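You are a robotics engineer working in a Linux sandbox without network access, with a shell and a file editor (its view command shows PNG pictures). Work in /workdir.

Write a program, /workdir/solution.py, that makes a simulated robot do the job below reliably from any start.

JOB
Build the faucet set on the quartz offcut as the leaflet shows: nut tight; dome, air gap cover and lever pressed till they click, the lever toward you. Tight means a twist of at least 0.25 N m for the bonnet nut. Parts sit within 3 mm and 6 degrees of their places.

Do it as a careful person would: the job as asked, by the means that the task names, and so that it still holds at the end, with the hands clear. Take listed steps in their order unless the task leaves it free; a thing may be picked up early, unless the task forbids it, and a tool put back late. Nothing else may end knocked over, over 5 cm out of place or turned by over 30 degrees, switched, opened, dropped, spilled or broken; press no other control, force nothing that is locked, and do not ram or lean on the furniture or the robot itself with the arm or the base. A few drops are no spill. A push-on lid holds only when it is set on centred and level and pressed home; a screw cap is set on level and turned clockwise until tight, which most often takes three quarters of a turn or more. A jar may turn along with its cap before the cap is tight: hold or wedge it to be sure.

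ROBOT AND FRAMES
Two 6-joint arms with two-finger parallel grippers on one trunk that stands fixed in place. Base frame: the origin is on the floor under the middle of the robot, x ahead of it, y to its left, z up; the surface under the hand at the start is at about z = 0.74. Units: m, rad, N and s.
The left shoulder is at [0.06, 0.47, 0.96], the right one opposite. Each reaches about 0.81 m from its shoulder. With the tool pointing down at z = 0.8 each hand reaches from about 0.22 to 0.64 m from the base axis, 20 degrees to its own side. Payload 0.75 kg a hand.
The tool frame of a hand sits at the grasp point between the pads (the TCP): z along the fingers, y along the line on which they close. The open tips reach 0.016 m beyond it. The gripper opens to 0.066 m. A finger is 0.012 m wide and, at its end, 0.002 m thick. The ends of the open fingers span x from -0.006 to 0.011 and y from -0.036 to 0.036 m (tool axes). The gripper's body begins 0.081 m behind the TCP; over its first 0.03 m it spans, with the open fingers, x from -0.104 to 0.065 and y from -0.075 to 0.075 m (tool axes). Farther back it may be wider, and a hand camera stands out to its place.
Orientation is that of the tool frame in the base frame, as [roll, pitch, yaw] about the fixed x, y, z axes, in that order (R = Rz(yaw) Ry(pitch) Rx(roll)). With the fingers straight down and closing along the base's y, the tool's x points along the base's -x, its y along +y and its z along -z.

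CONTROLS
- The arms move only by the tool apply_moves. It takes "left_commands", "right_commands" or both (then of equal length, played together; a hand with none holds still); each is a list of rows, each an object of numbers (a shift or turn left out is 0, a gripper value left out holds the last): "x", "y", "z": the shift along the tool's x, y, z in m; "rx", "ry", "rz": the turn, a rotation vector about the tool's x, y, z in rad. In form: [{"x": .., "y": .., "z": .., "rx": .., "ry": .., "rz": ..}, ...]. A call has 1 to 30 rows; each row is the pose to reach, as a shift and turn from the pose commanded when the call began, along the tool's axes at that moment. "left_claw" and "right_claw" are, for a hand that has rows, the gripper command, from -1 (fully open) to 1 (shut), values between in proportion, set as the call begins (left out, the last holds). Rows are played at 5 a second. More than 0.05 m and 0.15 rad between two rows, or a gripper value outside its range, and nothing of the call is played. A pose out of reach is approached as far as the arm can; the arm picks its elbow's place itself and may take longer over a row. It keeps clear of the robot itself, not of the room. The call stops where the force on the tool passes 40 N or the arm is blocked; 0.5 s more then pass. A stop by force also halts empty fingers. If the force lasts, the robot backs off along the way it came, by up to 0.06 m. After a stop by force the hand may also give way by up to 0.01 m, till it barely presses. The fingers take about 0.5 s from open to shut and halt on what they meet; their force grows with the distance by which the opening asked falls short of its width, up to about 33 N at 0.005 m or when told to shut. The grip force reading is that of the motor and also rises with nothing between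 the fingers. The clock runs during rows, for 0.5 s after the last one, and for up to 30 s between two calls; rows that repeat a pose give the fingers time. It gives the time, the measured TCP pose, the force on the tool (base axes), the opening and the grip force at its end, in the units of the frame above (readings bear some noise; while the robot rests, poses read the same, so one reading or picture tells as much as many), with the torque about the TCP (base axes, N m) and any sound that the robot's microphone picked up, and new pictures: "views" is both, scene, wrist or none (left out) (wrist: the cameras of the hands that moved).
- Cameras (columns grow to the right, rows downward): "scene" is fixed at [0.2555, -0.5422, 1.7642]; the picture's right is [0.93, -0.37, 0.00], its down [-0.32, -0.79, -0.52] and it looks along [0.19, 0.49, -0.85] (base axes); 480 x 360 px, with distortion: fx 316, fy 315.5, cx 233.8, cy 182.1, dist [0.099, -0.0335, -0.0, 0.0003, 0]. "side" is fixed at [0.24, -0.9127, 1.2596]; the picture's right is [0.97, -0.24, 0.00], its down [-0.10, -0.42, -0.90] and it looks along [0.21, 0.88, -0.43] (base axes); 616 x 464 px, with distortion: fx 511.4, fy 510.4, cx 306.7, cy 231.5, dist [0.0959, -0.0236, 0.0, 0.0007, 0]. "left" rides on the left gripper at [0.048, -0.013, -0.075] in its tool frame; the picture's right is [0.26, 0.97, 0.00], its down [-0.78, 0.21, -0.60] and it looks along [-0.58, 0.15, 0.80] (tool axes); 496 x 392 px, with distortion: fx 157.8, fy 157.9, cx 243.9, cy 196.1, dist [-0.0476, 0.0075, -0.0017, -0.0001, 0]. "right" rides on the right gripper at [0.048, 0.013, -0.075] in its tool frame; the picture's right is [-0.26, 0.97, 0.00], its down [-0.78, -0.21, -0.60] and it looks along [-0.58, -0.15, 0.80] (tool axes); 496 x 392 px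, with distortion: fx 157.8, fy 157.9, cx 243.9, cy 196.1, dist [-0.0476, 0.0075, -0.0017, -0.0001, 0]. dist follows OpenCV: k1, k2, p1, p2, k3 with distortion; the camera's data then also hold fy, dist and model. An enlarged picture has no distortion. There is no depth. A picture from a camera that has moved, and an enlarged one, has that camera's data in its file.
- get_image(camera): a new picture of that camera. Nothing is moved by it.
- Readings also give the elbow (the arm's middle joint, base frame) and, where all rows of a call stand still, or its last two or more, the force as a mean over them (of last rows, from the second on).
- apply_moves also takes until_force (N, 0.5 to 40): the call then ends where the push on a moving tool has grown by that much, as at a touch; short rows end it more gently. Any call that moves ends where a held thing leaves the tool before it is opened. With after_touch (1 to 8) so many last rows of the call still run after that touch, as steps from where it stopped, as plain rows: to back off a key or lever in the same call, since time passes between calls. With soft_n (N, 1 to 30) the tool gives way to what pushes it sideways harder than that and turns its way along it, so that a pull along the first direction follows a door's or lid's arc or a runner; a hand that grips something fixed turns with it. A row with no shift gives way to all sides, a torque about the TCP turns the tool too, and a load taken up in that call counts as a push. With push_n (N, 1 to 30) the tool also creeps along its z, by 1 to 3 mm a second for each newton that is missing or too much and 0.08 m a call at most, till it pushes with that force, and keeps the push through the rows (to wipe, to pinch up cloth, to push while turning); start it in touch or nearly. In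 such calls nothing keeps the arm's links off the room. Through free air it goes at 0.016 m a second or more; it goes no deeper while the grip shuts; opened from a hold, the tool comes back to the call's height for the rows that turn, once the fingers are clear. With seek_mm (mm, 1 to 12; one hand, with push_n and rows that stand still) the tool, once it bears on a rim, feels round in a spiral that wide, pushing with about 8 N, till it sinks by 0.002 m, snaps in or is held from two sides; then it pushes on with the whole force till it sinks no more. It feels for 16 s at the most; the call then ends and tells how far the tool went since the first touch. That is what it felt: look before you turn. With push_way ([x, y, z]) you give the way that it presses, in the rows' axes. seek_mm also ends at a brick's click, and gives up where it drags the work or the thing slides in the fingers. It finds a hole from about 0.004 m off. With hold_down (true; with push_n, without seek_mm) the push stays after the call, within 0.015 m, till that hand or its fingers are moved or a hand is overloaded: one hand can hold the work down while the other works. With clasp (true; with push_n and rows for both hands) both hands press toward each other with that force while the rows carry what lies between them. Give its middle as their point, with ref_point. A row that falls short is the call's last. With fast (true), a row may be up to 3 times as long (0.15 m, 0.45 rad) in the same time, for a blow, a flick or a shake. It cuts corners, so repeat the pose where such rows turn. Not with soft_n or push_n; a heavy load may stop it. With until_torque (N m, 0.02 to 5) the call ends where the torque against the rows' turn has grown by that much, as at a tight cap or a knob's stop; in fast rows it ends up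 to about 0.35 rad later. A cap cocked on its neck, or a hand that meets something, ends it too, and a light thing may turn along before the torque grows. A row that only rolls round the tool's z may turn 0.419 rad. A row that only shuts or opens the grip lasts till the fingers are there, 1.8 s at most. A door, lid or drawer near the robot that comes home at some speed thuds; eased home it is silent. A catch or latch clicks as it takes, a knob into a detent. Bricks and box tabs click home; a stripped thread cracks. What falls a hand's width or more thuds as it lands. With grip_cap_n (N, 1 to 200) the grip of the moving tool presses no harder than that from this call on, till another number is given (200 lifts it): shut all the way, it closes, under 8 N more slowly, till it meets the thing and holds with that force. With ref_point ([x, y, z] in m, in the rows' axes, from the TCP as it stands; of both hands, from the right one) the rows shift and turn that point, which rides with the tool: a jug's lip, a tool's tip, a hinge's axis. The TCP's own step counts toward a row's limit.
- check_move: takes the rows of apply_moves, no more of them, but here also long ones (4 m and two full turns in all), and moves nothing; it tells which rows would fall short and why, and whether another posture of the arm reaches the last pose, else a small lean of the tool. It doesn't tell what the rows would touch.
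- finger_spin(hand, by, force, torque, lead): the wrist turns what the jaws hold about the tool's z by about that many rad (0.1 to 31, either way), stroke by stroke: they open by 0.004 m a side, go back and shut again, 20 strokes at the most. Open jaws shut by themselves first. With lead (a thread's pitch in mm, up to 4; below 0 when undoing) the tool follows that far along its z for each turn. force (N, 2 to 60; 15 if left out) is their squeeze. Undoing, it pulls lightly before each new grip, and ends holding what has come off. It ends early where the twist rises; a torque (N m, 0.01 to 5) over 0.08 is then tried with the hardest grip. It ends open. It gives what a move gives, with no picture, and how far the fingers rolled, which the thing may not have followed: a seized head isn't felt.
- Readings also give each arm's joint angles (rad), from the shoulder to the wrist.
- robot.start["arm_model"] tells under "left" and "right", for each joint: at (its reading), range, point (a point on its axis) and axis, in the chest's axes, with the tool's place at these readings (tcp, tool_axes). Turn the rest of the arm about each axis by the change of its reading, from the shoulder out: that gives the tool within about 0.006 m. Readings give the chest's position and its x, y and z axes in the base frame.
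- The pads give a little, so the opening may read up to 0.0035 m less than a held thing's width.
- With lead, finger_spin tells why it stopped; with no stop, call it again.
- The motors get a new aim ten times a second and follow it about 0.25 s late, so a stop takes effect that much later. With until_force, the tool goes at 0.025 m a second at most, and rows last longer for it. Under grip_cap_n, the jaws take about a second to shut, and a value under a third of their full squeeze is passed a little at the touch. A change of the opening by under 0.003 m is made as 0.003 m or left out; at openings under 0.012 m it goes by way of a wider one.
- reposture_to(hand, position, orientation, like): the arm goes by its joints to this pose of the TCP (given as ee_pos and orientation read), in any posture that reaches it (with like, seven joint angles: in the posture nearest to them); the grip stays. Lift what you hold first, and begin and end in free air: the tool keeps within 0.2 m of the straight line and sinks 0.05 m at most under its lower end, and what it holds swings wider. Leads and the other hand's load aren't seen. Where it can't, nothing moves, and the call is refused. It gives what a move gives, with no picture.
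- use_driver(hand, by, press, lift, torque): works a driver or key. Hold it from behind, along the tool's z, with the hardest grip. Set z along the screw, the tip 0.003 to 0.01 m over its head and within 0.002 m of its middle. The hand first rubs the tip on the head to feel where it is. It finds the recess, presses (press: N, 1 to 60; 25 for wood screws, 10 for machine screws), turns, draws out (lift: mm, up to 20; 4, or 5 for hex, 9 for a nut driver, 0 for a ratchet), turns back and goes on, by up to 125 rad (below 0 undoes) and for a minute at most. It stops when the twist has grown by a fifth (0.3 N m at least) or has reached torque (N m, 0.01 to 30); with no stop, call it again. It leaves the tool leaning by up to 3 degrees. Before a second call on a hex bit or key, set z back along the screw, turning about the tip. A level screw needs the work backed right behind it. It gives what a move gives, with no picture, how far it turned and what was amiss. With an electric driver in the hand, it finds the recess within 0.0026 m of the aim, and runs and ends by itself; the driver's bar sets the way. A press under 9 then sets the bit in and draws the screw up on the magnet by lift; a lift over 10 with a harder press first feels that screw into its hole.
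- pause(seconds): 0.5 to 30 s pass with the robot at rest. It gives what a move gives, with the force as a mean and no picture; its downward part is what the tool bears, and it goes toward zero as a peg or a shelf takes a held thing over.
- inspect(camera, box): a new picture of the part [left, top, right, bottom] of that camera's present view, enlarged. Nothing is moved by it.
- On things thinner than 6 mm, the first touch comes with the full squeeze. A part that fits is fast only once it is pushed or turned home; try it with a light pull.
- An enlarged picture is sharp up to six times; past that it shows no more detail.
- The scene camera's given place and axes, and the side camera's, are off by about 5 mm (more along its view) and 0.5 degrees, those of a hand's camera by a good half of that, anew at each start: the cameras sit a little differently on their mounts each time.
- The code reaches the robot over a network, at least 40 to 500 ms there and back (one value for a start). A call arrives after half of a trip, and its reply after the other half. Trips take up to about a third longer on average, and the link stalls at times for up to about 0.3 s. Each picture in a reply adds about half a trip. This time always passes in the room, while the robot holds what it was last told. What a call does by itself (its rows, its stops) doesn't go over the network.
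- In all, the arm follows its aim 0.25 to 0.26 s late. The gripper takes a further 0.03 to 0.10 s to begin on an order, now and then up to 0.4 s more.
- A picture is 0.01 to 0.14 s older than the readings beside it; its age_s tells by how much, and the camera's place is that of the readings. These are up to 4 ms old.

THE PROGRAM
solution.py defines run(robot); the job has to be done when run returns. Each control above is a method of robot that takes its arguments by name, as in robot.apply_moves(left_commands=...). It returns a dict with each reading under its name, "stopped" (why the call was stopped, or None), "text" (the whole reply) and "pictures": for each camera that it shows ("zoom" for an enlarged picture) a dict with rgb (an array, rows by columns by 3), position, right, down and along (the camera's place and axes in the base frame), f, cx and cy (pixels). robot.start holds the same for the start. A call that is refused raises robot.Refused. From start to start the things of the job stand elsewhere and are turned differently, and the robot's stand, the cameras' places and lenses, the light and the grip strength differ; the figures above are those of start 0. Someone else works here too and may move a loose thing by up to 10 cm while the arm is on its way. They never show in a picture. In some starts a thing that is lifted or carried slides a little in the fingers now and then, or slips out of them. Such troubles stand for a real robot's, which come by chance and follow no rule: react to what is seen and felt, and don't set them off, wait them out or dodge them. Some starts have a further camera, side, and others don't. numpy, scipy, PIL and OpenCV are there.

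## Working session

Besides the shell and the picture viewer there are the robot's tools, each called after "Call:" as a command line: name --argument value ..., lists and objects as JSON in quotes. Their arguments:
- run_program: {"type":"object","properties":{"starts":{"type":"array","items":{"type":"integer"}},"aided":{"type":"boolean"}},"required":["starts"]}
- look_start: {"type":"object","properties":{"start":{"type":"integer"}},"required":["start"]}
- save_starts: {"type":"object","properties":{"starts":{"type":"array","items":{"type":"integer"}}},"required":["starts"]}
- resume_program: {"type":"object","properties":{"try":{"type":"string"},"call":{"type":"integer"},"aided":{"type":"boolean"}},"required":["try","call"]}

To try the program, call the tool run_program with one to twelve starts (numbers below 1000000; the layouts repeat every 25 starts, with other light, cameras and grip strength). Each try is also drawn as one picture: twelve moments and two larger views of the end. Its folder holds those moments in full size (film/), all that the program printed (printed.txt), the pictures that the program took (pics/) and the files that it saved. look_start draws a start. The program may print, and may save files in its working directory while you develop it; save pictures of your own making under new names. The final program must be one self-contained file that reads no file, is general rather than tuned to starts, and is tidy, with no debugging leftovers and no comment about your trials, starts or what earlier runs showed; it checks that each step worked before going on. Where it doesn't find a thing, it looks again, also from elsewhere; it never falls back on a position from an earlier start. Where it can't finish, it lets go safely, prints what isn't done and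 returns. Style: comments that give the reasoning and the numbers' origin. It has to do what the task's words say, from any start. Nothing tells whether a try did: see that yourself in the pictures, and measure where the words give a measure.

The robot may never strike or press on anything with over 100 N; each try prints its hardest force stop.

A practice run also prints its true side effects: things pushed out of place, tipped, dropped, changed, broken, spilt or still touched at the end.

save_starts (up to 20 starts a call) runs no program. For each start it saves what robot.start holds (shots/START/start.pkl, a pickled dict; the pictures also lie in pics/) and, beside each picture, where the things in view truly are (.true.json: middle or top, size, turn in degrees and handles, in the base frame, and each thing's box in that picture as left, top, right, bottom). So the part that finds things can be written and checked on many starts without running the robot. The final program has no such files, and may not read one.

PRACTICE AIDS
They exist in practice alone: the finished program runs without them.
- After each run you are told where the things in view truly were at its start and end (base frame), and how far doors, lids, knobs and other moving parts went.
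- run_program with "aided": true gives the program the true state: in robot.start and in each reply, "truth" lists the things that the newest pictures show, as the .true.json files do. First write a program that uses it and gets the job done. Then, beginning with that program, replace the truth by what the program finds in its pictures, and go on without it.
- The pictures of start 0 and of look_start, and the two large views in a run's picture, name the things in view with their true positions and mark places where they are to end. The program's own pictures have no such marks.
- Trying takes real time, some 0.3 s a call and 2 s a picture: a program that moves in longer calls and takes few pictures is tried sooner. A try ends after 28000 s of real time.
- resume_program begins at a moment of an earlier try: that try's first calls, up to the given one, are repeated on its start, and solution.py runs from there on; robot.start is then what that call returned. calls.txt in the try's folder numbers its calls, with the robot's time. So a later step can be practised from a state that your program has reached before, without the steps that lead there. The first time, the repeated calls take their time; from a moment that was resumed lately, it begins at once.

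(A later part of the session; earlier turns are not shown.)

```bash
cd /workdir; cat src/f_search.py src/g_plan.py
```

```text
# ----------------------------------------------------------------------------
# Finding parts: every way a part can rest is tried at every pixel of its
# colour, and the best tries are fitted and weighed against each other
# ----------------------------------------------------------------------------

SAMPLES = 40
# Directions spread evenly over the sphere, some 16 degrees apart.
HEIGHTS = np.linspace(-1, 1, 162)
DIRECTIONS = spin(Z, 2.39996 * np.arange(162))[..., 0] * np.sqrt(1 - HEIGHTS ** 2)[:, None] + HEIGHTS[:, None] * Z


@lru_cache(maxsize=None)
def template(shape, direction):
    """Even samples of what shows from one of DIRECTIONS: of the edges (place,
    direction) and of the skin (place, normal, colour, whether it is chrome)."""
    def drawn(weights):
        return np.searchsorted(np.cumsum(weights), (np.arange(SAMPLES) + 0.5) / SAMPLES * weights.sum())

    way = DIRECTIONS[direction]
    camera = Camera(pose(shape.middle + 0.35 * way, rot(swing(Z, -way))), 1, (10, 10), (20, 20))
    *_, weights, edges = camera.contour(shape, np.eye(4), 150)
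    skin, _, facing = camera.surface(shape, np.eye(4))
    skin = skin[drawn(facing)]
    return np.column_stack([shape.edges[edges[drawn(weights)], :6], shape.skin[skin, :6], shape.colours[skin],
                            shape.chrome[skin]]).astype(np.float32)


@lru_cache(maxsize=None)
def stances(shape):
    """The turns in which a shape may rest, a few mm apart at its ends."""
    leaning = [rot(t * DEG * unit([-66, 0, 74])) for t in range(-60, 61, 30)]
    turns, step = {
        # On its stands or on the socket and the nozzle, either of which may be off the board; or on its side.
        SPOUT: ([rot(-t * DEG * Y) for t in (0, 14, 20)] + [rot(t * DEG * X) for t in (90, -90)], 3),
        LEVER: ([rot(t * DEG * X) for t in (0, 90, -90, 180)], 5),
        # Upright in its holder, on either side, or propped on the ends of its tube and nozzle.
        PUMP: ([np.eye(3)] + [rot(t * DEG * X) for t in (95, -95, 116, -116)] + [rot(-45 * DEG * Y) @ R for R in leaning], 7.5),
        CARTRIDGE: ([np.eye(3), rot(90 * DEG * Y)], 10),
        COVER: ([np.eye(3), rot(90 * DEG * Y), rot(180 * DEG * Y)], 10),
    }.get(shape, ([np.eye(3), rot(21 * DEG * Y)], 30))      # flat, or across the board's edge
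    R = np.concatenate([spin(Z, np.arange(0, 360, step) * DEG) @ turn for turn in turns])
    if shape not in (SPOUT, LEVER, PUMP):
        R = R[np.unique(R[..., 2].round(3) + 0.0, axis=0, return_index=True)[1]]
    return R, (R[:, 2] @ shape.hull.T).min(1)


def dropped(shape, T):
    """T raised or lowered till the shape just touches the board or the table."""
    points = apply(T, shape.hull)
    return raised(T, (floor(points) - points[:, 2]).max())


def scan(picture, shapes, tile=40, margin=280):
    """Likely poses of the shapes in one picture: (score, shape, pose, picture, pixel)."""
    # Layers for the templates to be laid on: edges in 8 directions, the colours, and an empty one.
    slopes = [norm(picture.dx * np.float32(np.cos(a)) + picture.dy * np.float32(np.sin(a))) for a in np.arange(8) * np.pi / 8]
    strengths = [np.maximum(across - slopes[k - 4], 0) / (across + 0.02) * picture.free for k, across in enumerate(slopes)]
    layers = [cv2.GaussianBlur(s, (0, 0), 1.3) - cv2.blur(s, (25, 25)) for s in strengths] + list(picture.colours)
    layers = np.pad(np.array(layers, np.float32), ((0, 1), (margin, margin), (margin, margin)))
    strides = np.array([1, layers.shape[2], layers[0].size])
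    stride = int(np.clip(2.6 * MM * picture.f / (picture.eye[2] - BOARD_TOP * MM), 2, 6))
    found = []
    for shape in shapes:
        R, lowest = stances(shape)
        colour, each = np.bincount(shape.colours).argmax(), np.arange(len(R))
        spots = np.argwhere(picture.colours[colour, ::stride, ::stride].T > 0.6) * stride
        spots = spots[np.all(np.abs(picture.at_height(spots, BOARD_TOP * MM)[:, :2] - [0.02, 0]) < [0.36, 0.62], 1)]
        for corner in np.unique(spots // tile, axis=0):
            # Within a tile the view changes too little to matter.
            pixels = spots[np.all(spots // tile == corner, 1)]
            if len(pixels) < 4:
                continue
            middle = pixels.mean(0)
            ray = unit(picture.rays(middle))
            table = np.array([template(shape, k) for k in (-ray @ R @ DIRECTIONS.T).argmax(1)])
            edges, along, skin, normals = (table[..., k:k + 3] @ R.swapaxes(1, 2) for k in (0, 3, 6, 9))
            shown = ~((table[..., 13] > 0) & mirrors_wood(normals, ray))
            # The sample that is laid on the pixel: one of the right colour that faces the camera.
            anchors = skin[each, (shown * (table[..., 12] == colour) * (1 - normals @ ray + normals[..., 2])).argmax(1)]
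            heights = anchors[:, 2] - lowest + floor(picture.at_height(middle, -0.04))
            origins = (picture.at_height(middle, heights) - anchors)[:, None]
            at = picture.project(origins + edges)
            turn = bearing(picture.project(origins + edges + 1e-3 * along) - at) / np.pi * 8 + 4
            layer = np.hstack([turn.round() % 8, np.where(shown, 8 + table[..., 12], len(layers) - 1)])
            at = np.clip(np.hstack([at, picture.project(origins + skin)]) - middle, -margin, margin - 1)
            index = (np.dstack([at.round(), layer]) @ strides).astype(int)
            weights = np.repeat(np.column_stack([np.full(len(R), 2.5 / SAMPLES), 1 / (shown.sum(1) + 3)]), SAMPLES, 1)
            scores = np.array([(layers.take(index + k) * weights).sum(1) for k in (pixels + margin) @ strides[:2]]).T
            for k in np.argsort(-scores.max(1))[:4]:
                pixel = pixels[scores[k].argmax()]
                T = dropped(shape, pose(picture.at_height(pixel, heights[k]) - anchors[k], R[k]))
                T = pose(picture.at_height(pixel, T[2, 3] + anchors[k, 2]) - anchors[k], R[k])
                found.append((scores[k].max(), shape, T, picture, pixel))
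    return found


def likeness(pictures, shape, T):
    """How well pictures bear out a pose, edges and colours counting for 1 each,
    and the area in which they do. A mere corner of a part in view isn't believed."""
    support, count = np.array([picture.support(shape, T) for picture in pictures]).T
    area, agreed = sum(picture.colouring(shape, T).sum(1) for picture in pictures)
    return support @ count / (count.sum() + 20) + agreed / (area + 30 * MM * MM), area


def alike(shape, A, B):
    """Whether two poses are about the same."""
    axes = [0, 2] if shape in (SPOUT, LEVER, PUMP) else [2]
    return norm(apply(A, shape.middle) - apply(B, shape.middle)) < 12 * MM and norm((A - B)[:3, axes].T).max() < 0.3


def rested(shape, T):
    """T set exactly upright or level where a flat top leaves it no other way
    to be, and how far the pose may then be doubted."""
    points = apply(T, shape.hull)
    levels = floor(points[points[:, 2] < points[:, 2].min() + 6 * MM])
    tilt = np.arccos(np.clip(T[2, 2], -1, 1))
    exact = np.round(tilt / (np.pi / 2)) * np.pi / 2
    middle = apply(T, shape.middle)
    if shape in (SPOUT, PUMP) or np.ptp(levels) > 0 or abs(tilt - exact) > 14 * DEG or (shape is LEVER and exact):
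        return T, doubt_about(pose(middle), T, [0.005, 0.005, 0.003], [0.06, 0.06, 0.1])
    T = orbit(T, middle, (exact - tilt) * unit(np.cross(Z, T[:3, 2])))
    bare = levels[0] - 12 * MM < points[:, 2].min() < levels[0] + 12 * MM and norm((STANDS.cloud - middle)[:, :2]).min() > 0.015
    T = dropped(shape, T) if bare else T
    turns = [0.015, 0.015, 0.1] if exact != np.pi / 2 else [0.015, 0.1, 0.1]
    frame = pose(middle, spin(Z, bearing(T[:3, 2]) + np.pi / 2))
    return T, doubt_about(frame, T, [0.005, 0.005, 0.001 if bare else 0.003], turns)


def keyed(pictures, T):
    """The cartridge's pose T, turned about its axis to match the red key and
    the square stem, and whether the key is in sight then."""
    tries = []
    for turn in np.arange(0, 360, 10) * DEG:
        U = T @ pose(R=spin(Z, turn))
        area, agreed = sum(picture.colouring(CARTRIDGE, U)[:, RED] for picture in pictures) / MM ** 2
        support = sum(picture.support(CARTRIDGE, U)[0] for picture in pictures)
        tries.append((2.5 * agreed - area + 100 * support - 0.1 * abs(wrap(turn)), U, agreed > 10))
    return max(tries, key=lambda t: t[0])[1:]


def recognise(pictures, shapes, guesses=()):
    """Yields (shape, pose) for those of the shapes that are found. The one that
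    explains most goes first, and claims its pixels from the rest."""
    def judged(shape, T, views):
        like, area = likeness(views, shape, T)
        return dict(shape=shape, T=T, views=views, like=like, gain=(like - 0.75) * area)

    shapes, tried, fitted = list(shapes), [], []
    finds = sorted((find for picture in pictures for find in scan(picture, set(shapes))), key=lambda find: -find[0])
    finds = [(9, shape, T, None, (0, 0)) for shape, T in guesses] + finds
    while shapes:
        for score, shape, T, picture, (u, v) in finds:
            if (score > 0.6 and shape in shapes and (picture is None or picture.free[v, u])
                    and sum(f["shape"] is shape for f in fitted) < 6
                    and not any(other is shape and alike(shape, T, U) for other, U in tried)):
                middle = pose(apply(T, shape.middle))
                prior = doubt_about(middle, T, [0.01, 0.01, 0.005], [0.15, 0.15, 0.2])
                views = [p for p in pictures if p.inside(p.project(middle[:3, 3]), -2 * p.f * shape.radius)] or pictures
                U = fit([picture], shape, T, prior, (4, 2.5, 1.5))[0] if picture else T
                U = fit(views, shape, U, prior, (6, 4, 2, 1.2), T)[0]
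                tried += [(shape, T), (shape, U)]
                fitted.append(judged(shape, U, views))
        best = max(fitted, key=lambda f: f["gain"], default=None)
        if best is None or best["like"] < 0.8:
            return
        shape, views = best["shape"], best["views"]
        T = keyed(views, best["T"])[0] if shape is CARTRIDGE else best["T"]
        T = fit(views, shape, *rested(shape, T), (3, 2, 1.2))[0]
        note("   found", shape=SHAPES[id(shape)], like=best["like"], next=[round(f["gain"] / best["gain"], 2) for f in fitted if f["shape"] is shape and not alike(shape, T, f["T"])], T=np.r_[apply(T, shape.middle) * 1000, np.arccos(T[2, 2]) / DEG, bearing(T[:3, 0]) / DEG])
        yield shape, T
        shapes.remove(shape)
        for picture in views:
            picture.claim([(shape, T)])
            picture.scene.append((shape, T))
        fitted = [judged(f["shape"], f["T"], f["views"]) if norm((f["T"] - T)[:3, 3]) < 0.25 else f for f in fitted
                  if f["shape"] in shapes and not alike(shape, T, f["T"])]
        fitted = [f for f in fitted if f["like"] > 0.8]


def leaflet_place(pictures):
    """The leaflet's pose: where along the board its lower part shows no wood."""
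    sheet = np.array([(190 + 0.56 * h, y, h - 67) for h in (10, 30, 50, 70) for y in range(-210, 211, 10)]) * MM
    shifts = np.arange(-300, 301, 5)[:, None] * MM * Y
    score = -norm(shifts)
    for picture in pictures:
        pixels = picture.project(sheet + shifts[:, None])
        u, v = np.moveaxis(np.clip(pixels, 0, picture.size - 1).astype(int), -1, 0)
        score = score + ((picture.colours[GREY, v, u] - 0.4) * (picture.free[v, u] & picture.inside(pixels))).sum(1)
    return pose(shifts[score.argmax()])


# ----------------------------------------------------------------------------
# The workplace: what stands in the way, ways round it, and plans to bring a
# part to its seat
# ----------------------------------------------------------------------------

class Trouble(Exception):
    """A step didn't work out; the part has to be looked for again."""


class Workplace:
    def __init__(self, robot):
        self.robot = robot
        self.arms = [Arm(robot, "left"), Arm(robot, "right")]
        self.parts = kit()
        self.held, self.hold = None, None       # the part in a hand, and its pose in the tool's frame

    def scene(self, without=None):
        """Everything solid, as (shape, pose)."""
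        fixed = [(shape, np.eye(4)) for shape in (SLAB, STANDS, LEAFLET)]
        return fixed + [(part.shape, part.T) for part in self.parts if part.T is not None and part is not without]

    def cloud(self, without=None):
        return np.vstack([apply(T, shape.cloud) for shape, T in self.scene(without)])

    @staticmethod
    def headroom(arm, tools, opening=WIDEST):
        """How far the lowest corner of the hand is above the board or the table."""
        corners = np.vstack([fingers(round(opening / MM)).hull[::12], arm.palm.hull[::4]]
                            + [hull.corners for hull in arm.palm.solids + fingers(round(opening / MM), 2).solids])
        points = corners @ tools[..., :3, :3].swapaxes(-1, -2) + tools[..., None, :3, 3]
        return (points[..., 2] - floor(points)).min(-1)

    @staticmethod
    def room(arm, tool, cloud, opening=WIDEST, limit=0.04):
        """How far the hand is from the nearest point of the cloud."""
        return gap(fingers(round(opening / MM)).solids + arm.palm.solids, tool, cloud, limit)

    def travel(self, arm, goal, **options):
        """Goes to a posture, raising the arm at the shoulder as far as it takes
        to pass over everything."""
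        for other in self.arms:
            if other is not arm and np.abs(other.q - PARKED).max() > 0.1 and np.abs(goal - PARKED).max() > 0:
                self.travel(other, PARKED)
        cloud = self.cloud(self.held)
        tree = cKDTree(cloud)

        def clearances(q):
            tools = arm.tool(q)
            room = np.minimum([self.room(arm, tool, cloud, arm.grip) for tool in tools], self.headroom(arm, tools))
            if self.held and arm.grip < WIDEST:
                points = np.array([apply(tool @ self.hold, self.held.shape.cloud[::5]) for tool in tools])
                room = np.minimum(room, np.minimum(tree.query(points, distance_upper_bound=0.05)[0],
                                                   points[..., 2] - floor(points)).min(1))
            return room

        # The ends may be tight; elsewhere 25 mm cover the lag and corners cut.
        ends = np.array([arm.q, goal])
        tight, places = clearances(ends), arm.tool(ends)[:, :3, 3]
        routes = []
        for height in -1, 0.06, 0.11, 0.16, 0.21, 0.27:
            tops = ends.copy()
            tops[:, 1] -= np.maximum(height - places[:, 2], 0) / norm((places - arm.base[:3, 3])[:, :2])
            corners = np.array([ends[0], tops[0], tops[1], ends[1]])
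            q = np.vstack([np.linspace(a, b, 2 + int(np.abs((b - a) * [1, 1, 1, 0.4, 0.4, 0.4]).max() / 0.025))
                           for a, b in zip(corners, corners[1:])])
            away = norm(arm.tool(q)[:, None, :3, 3] - places)
            shortfall = (np.minimum((tight - 3 * MM + 0.25 * away).min(1), 25 * MM) - clearances(q)).max()
            routes.append((shortfall, [c for before, c in zip(corners, corners[1:]) if np.any(c != before)]))
            if shortfall <= 0:
                break
        if arm.follow(min(routes, key=lambda route: route[0])[1] or [goal], **options):
            raise Trouble("the arm was stopped on its way")

    def viewpoints(self, arm, point, distances, slants=(0, 20, 40, 55)):
        """Postures, best first, from which the hand camera sees a point past its
        fingers: it does along the tool's z."""
        azimuth = bearing(point - arm.base[:3, 3])
        distance, slant, turn, roll = (grid.ravel() for grid in np.meshgrid(
            distances, np.array(slants) * DEG, np.arange(-90, 91, 30) * DEG, [0, -0.8, 0.8]))
        R = pointing(azimuth + turn, slant - 0.1, roll)
        eyes = point - distance[:, None] * (R @ unit([-0.1, 0, 1]))
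        tools = pose(eyes - R @ arm.mount[:3, 3], R)
        q = arm.joints(tools)
        cost = awkwardness(q) + 0.1 * np.abs(turn) + 0.1 * np.abs(roll) + distance
        cloud = self.cloud(self.held)
        for k in np.argsort(cost):
            if (np.isfinite(cost[k]) and self.headroom(arm, tools[k]) > 0.04 and self.room(arm, tools[k], cloud) > 0.035
                    and unhidden(eyes[k], point[None], [(LEAFLET, np.eye(4))])[0]):
                yield q[k]

    def stagings(self, part):
        """Free places to set a part down for a new grip: near the middle of each
        arm's reach, and between the two, where the other arm can take over."""
        tree = cKDTree(self.cloud(part)[:, :2])
        spots = np.array([(x, y, 0) for x in (-205, -100, -40, 20) for y in range(-400, 401, 40)]) * MM
        spots[:, 2] = floor(spots)
        body = inverse(self.arms[1].root) @ pose(), self.arms[1].base
        poses = []
        for anchor in (0.34, 0), (0.42, 0.3), (0.42, -0.3):
            anchor = apply(body[1] @ body[0], np.r_[anchor, 0])
            found = 0
            for spot in spots[np.argsort(norm((spots - anchor)[:, :2]))]:
                free = []
                for T in (pose(spot, spin(Z, yaw)) @ rest for rest in part.rest() for yaw in YAWS):
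                    points = apply(T, part.shape.cloud[::7])
                    low = points[points[:, 2] < spot[2] + 14 * MM]
                    margin = low[:, None] + 8 * MM * np.array([X, -X, Y, -Y])
                    if (tree.query(points[:, :2])[0].min() > 25 * MM and np.all(floor(margin) == spot[2])
                            and low[:, 0].min() > TABLE_EDGE * MM + 0.03):
                        free.append(T)
                poses += free
                found += bool(free)
                if found == 2:
                    break
        return poses

    def plan(self, part, shunned=()):
        """The first leg (arm, grasp's index, where to, whether that is the seat)
        of the cheapest way to the seat, with up to two stops for a new grip.

        Reach is worked out for all grasps at all places at once. Collisions take
        longer, so only the plan in the lead is checked for them, till one stays
        in the lead.
        """
        yaws = [0] if part.facing == "keyed" else YAWS
        seats = [part.seat @ pose(R=spin(Z, yaw)) for yaw in yaws]
        sites = np.array([part.T] + seats + self.stagings(part))
        final = np.arange(1, 1 + len(seats))
        # A part is let go just high enough for the fingertips to stay clear.
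        drop = np.where(part.unders > 0, part.unders + MM, 0) * (np.arange(len(sites)) > 0)[:, None]
        tools = raised(sites[:, None] @ part.grasps, drop)
        rise = np.full(len(sites), part.lift)
        rise[final] = part.clear - part.seat[2, 3] + 12 * MM
        # Round parts give the same tool pose many times over; each is judged once.
        keys = (tools.reshape(-1, 16) @ np.sin(np.arange(16) ** 2)).round(7)
        _, first, same = np.unique(keys, return_index=True, return_inverse=True)
        same = same.reshape(tools.shape[:2])
        low, high = tools.reshape(-1, 4, 4)[first], raised(tools, rise[:, None]).reshape(-1, 4, 4)[first]
        effort = np.array([awkwardness(arm.joints(low)) + awkwardness(arm.joints(high)) for arm in self.arms]) / 2
        for arm, row in zip(self.arms, effort):
            reached = np.isfinite(row)
            row[reached] += np.where(self.headroom(arm, low[reached], part.openings.max()) > -0.7 * MM, 0, np.inf)
        cost = effort[:, same] + part.costs / 2 + 0.4 * angle_between(tools[..., :3, 2], -Z) ** 2
        # A pinch hardly resists turning about the line between the fingertips.
        offset = part.centre - (part.grasps[:, :3, :3] @ part.pads[..., None])[..., 0] - part.grasps[:, :3, 3]
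        twist = part.weight * (sites[:, 2, :3] @ np.cross(part.grasps[:, :3, 1], offset).T)
        cost += (twist / 0.015) ** 2
        cost[:, 0] += 4 * tools[0, :, 2, 1] ** 2       # the fingers come down best when they close level
        for a, grasp in shunned:
            cost[a, 0] += 1.5 * (norm(rotvec(inverse(tools[0]) @ grasp)) < 20 * DEG)
        if part.facing == "swivels":
            cost[:, final] += (0.8 * (np.abs(yaws) > 0.01) + 0.4 * np.abs(yaws))[:, None]

        # What the part will rest on is left out: the fingertips are meant to come close to it.
        cloud = self.cloud(part)
        aside = norm(cloud[:, :2] - part.seat[:2, 3])
        tree = cKDTree(cloud[(aside > 0.035) & (cloud[:, 2] > MM)])
        cloud = cloud[(aside > 0.05) | (cloud[:, 2] > max(part.seat[2, 3], 0) + MM)]
        for s in final:
            cost[:, s] += np.inf if tree.query(apply(sites[s], part.shape.cloud))[0].min() < 8 * MM else 0

        checked = set()
        while True:
            legs = self.cheapest(cost, final)
            if legs is None:
                raise Trouble(f"no grip brings the {part.name} to its seat")
            fresh = {(a, same[s, g]): g for a, g, *ends in legs for s in ends if (a, same[s, g]) not in checked}
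            if not fresh:
                self.legs = legs, sites, cost
                a, g, _, s = legs[0]
                return self.arms[a], g, sites[s], s in final
            for (a, k), g in fresh.items():
                near = cloud[norm(cloud - apply(low[k], -0.08 * Z)) < 0.2]
                room = min(self.room(self.arms[a], raised(low[k], h), near, w, 6 * MM)
                           for h, w in ((0, part.widths[g]), (0, part.openings[g]), (0.015, part.openings[g]),
                                        (0.035, part.openings[g])))
                cost[a, same == k] += np.inf if room < -0.5 * MM else 3 * (1 - room / (6 * MM)) ** 2
            checked |= set(fresh)

    @staticmethod
    def cheapest(cost, final):
        """Legs (arm, grasp, from, to) for costs by arm, site and grasp; site 0 is the start."""
        best, least = None, np.inf
        resting, history = np.r_[0, np.full(cost.shape[1] - 1, np.inf)], []
        for _ in range(3):
            taking = resting[:, None] + cost
            origin = taking.argmin(1)
            arriving = (taking.min(1)[:, None] + cost + 2).transpose(1, 0, 2).reshape(cost.shape[1], -1)
            history.append((origin, arriving.argmin(1)))
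            resting = arriving.min(1)
            if resting[final].min() < least:
                site, least, best = final[resting[final].argmin()], resting[final].min(), []
                for origin, choice in reversed(history):
                    a, g = divmod(choice[site], cost.shape[2])
                    best.insert(0, (a, g, origin[a, g], site))
                    site = origin[a, g]
            resting[:final[-1] + 1] = np.inf
        return best
```

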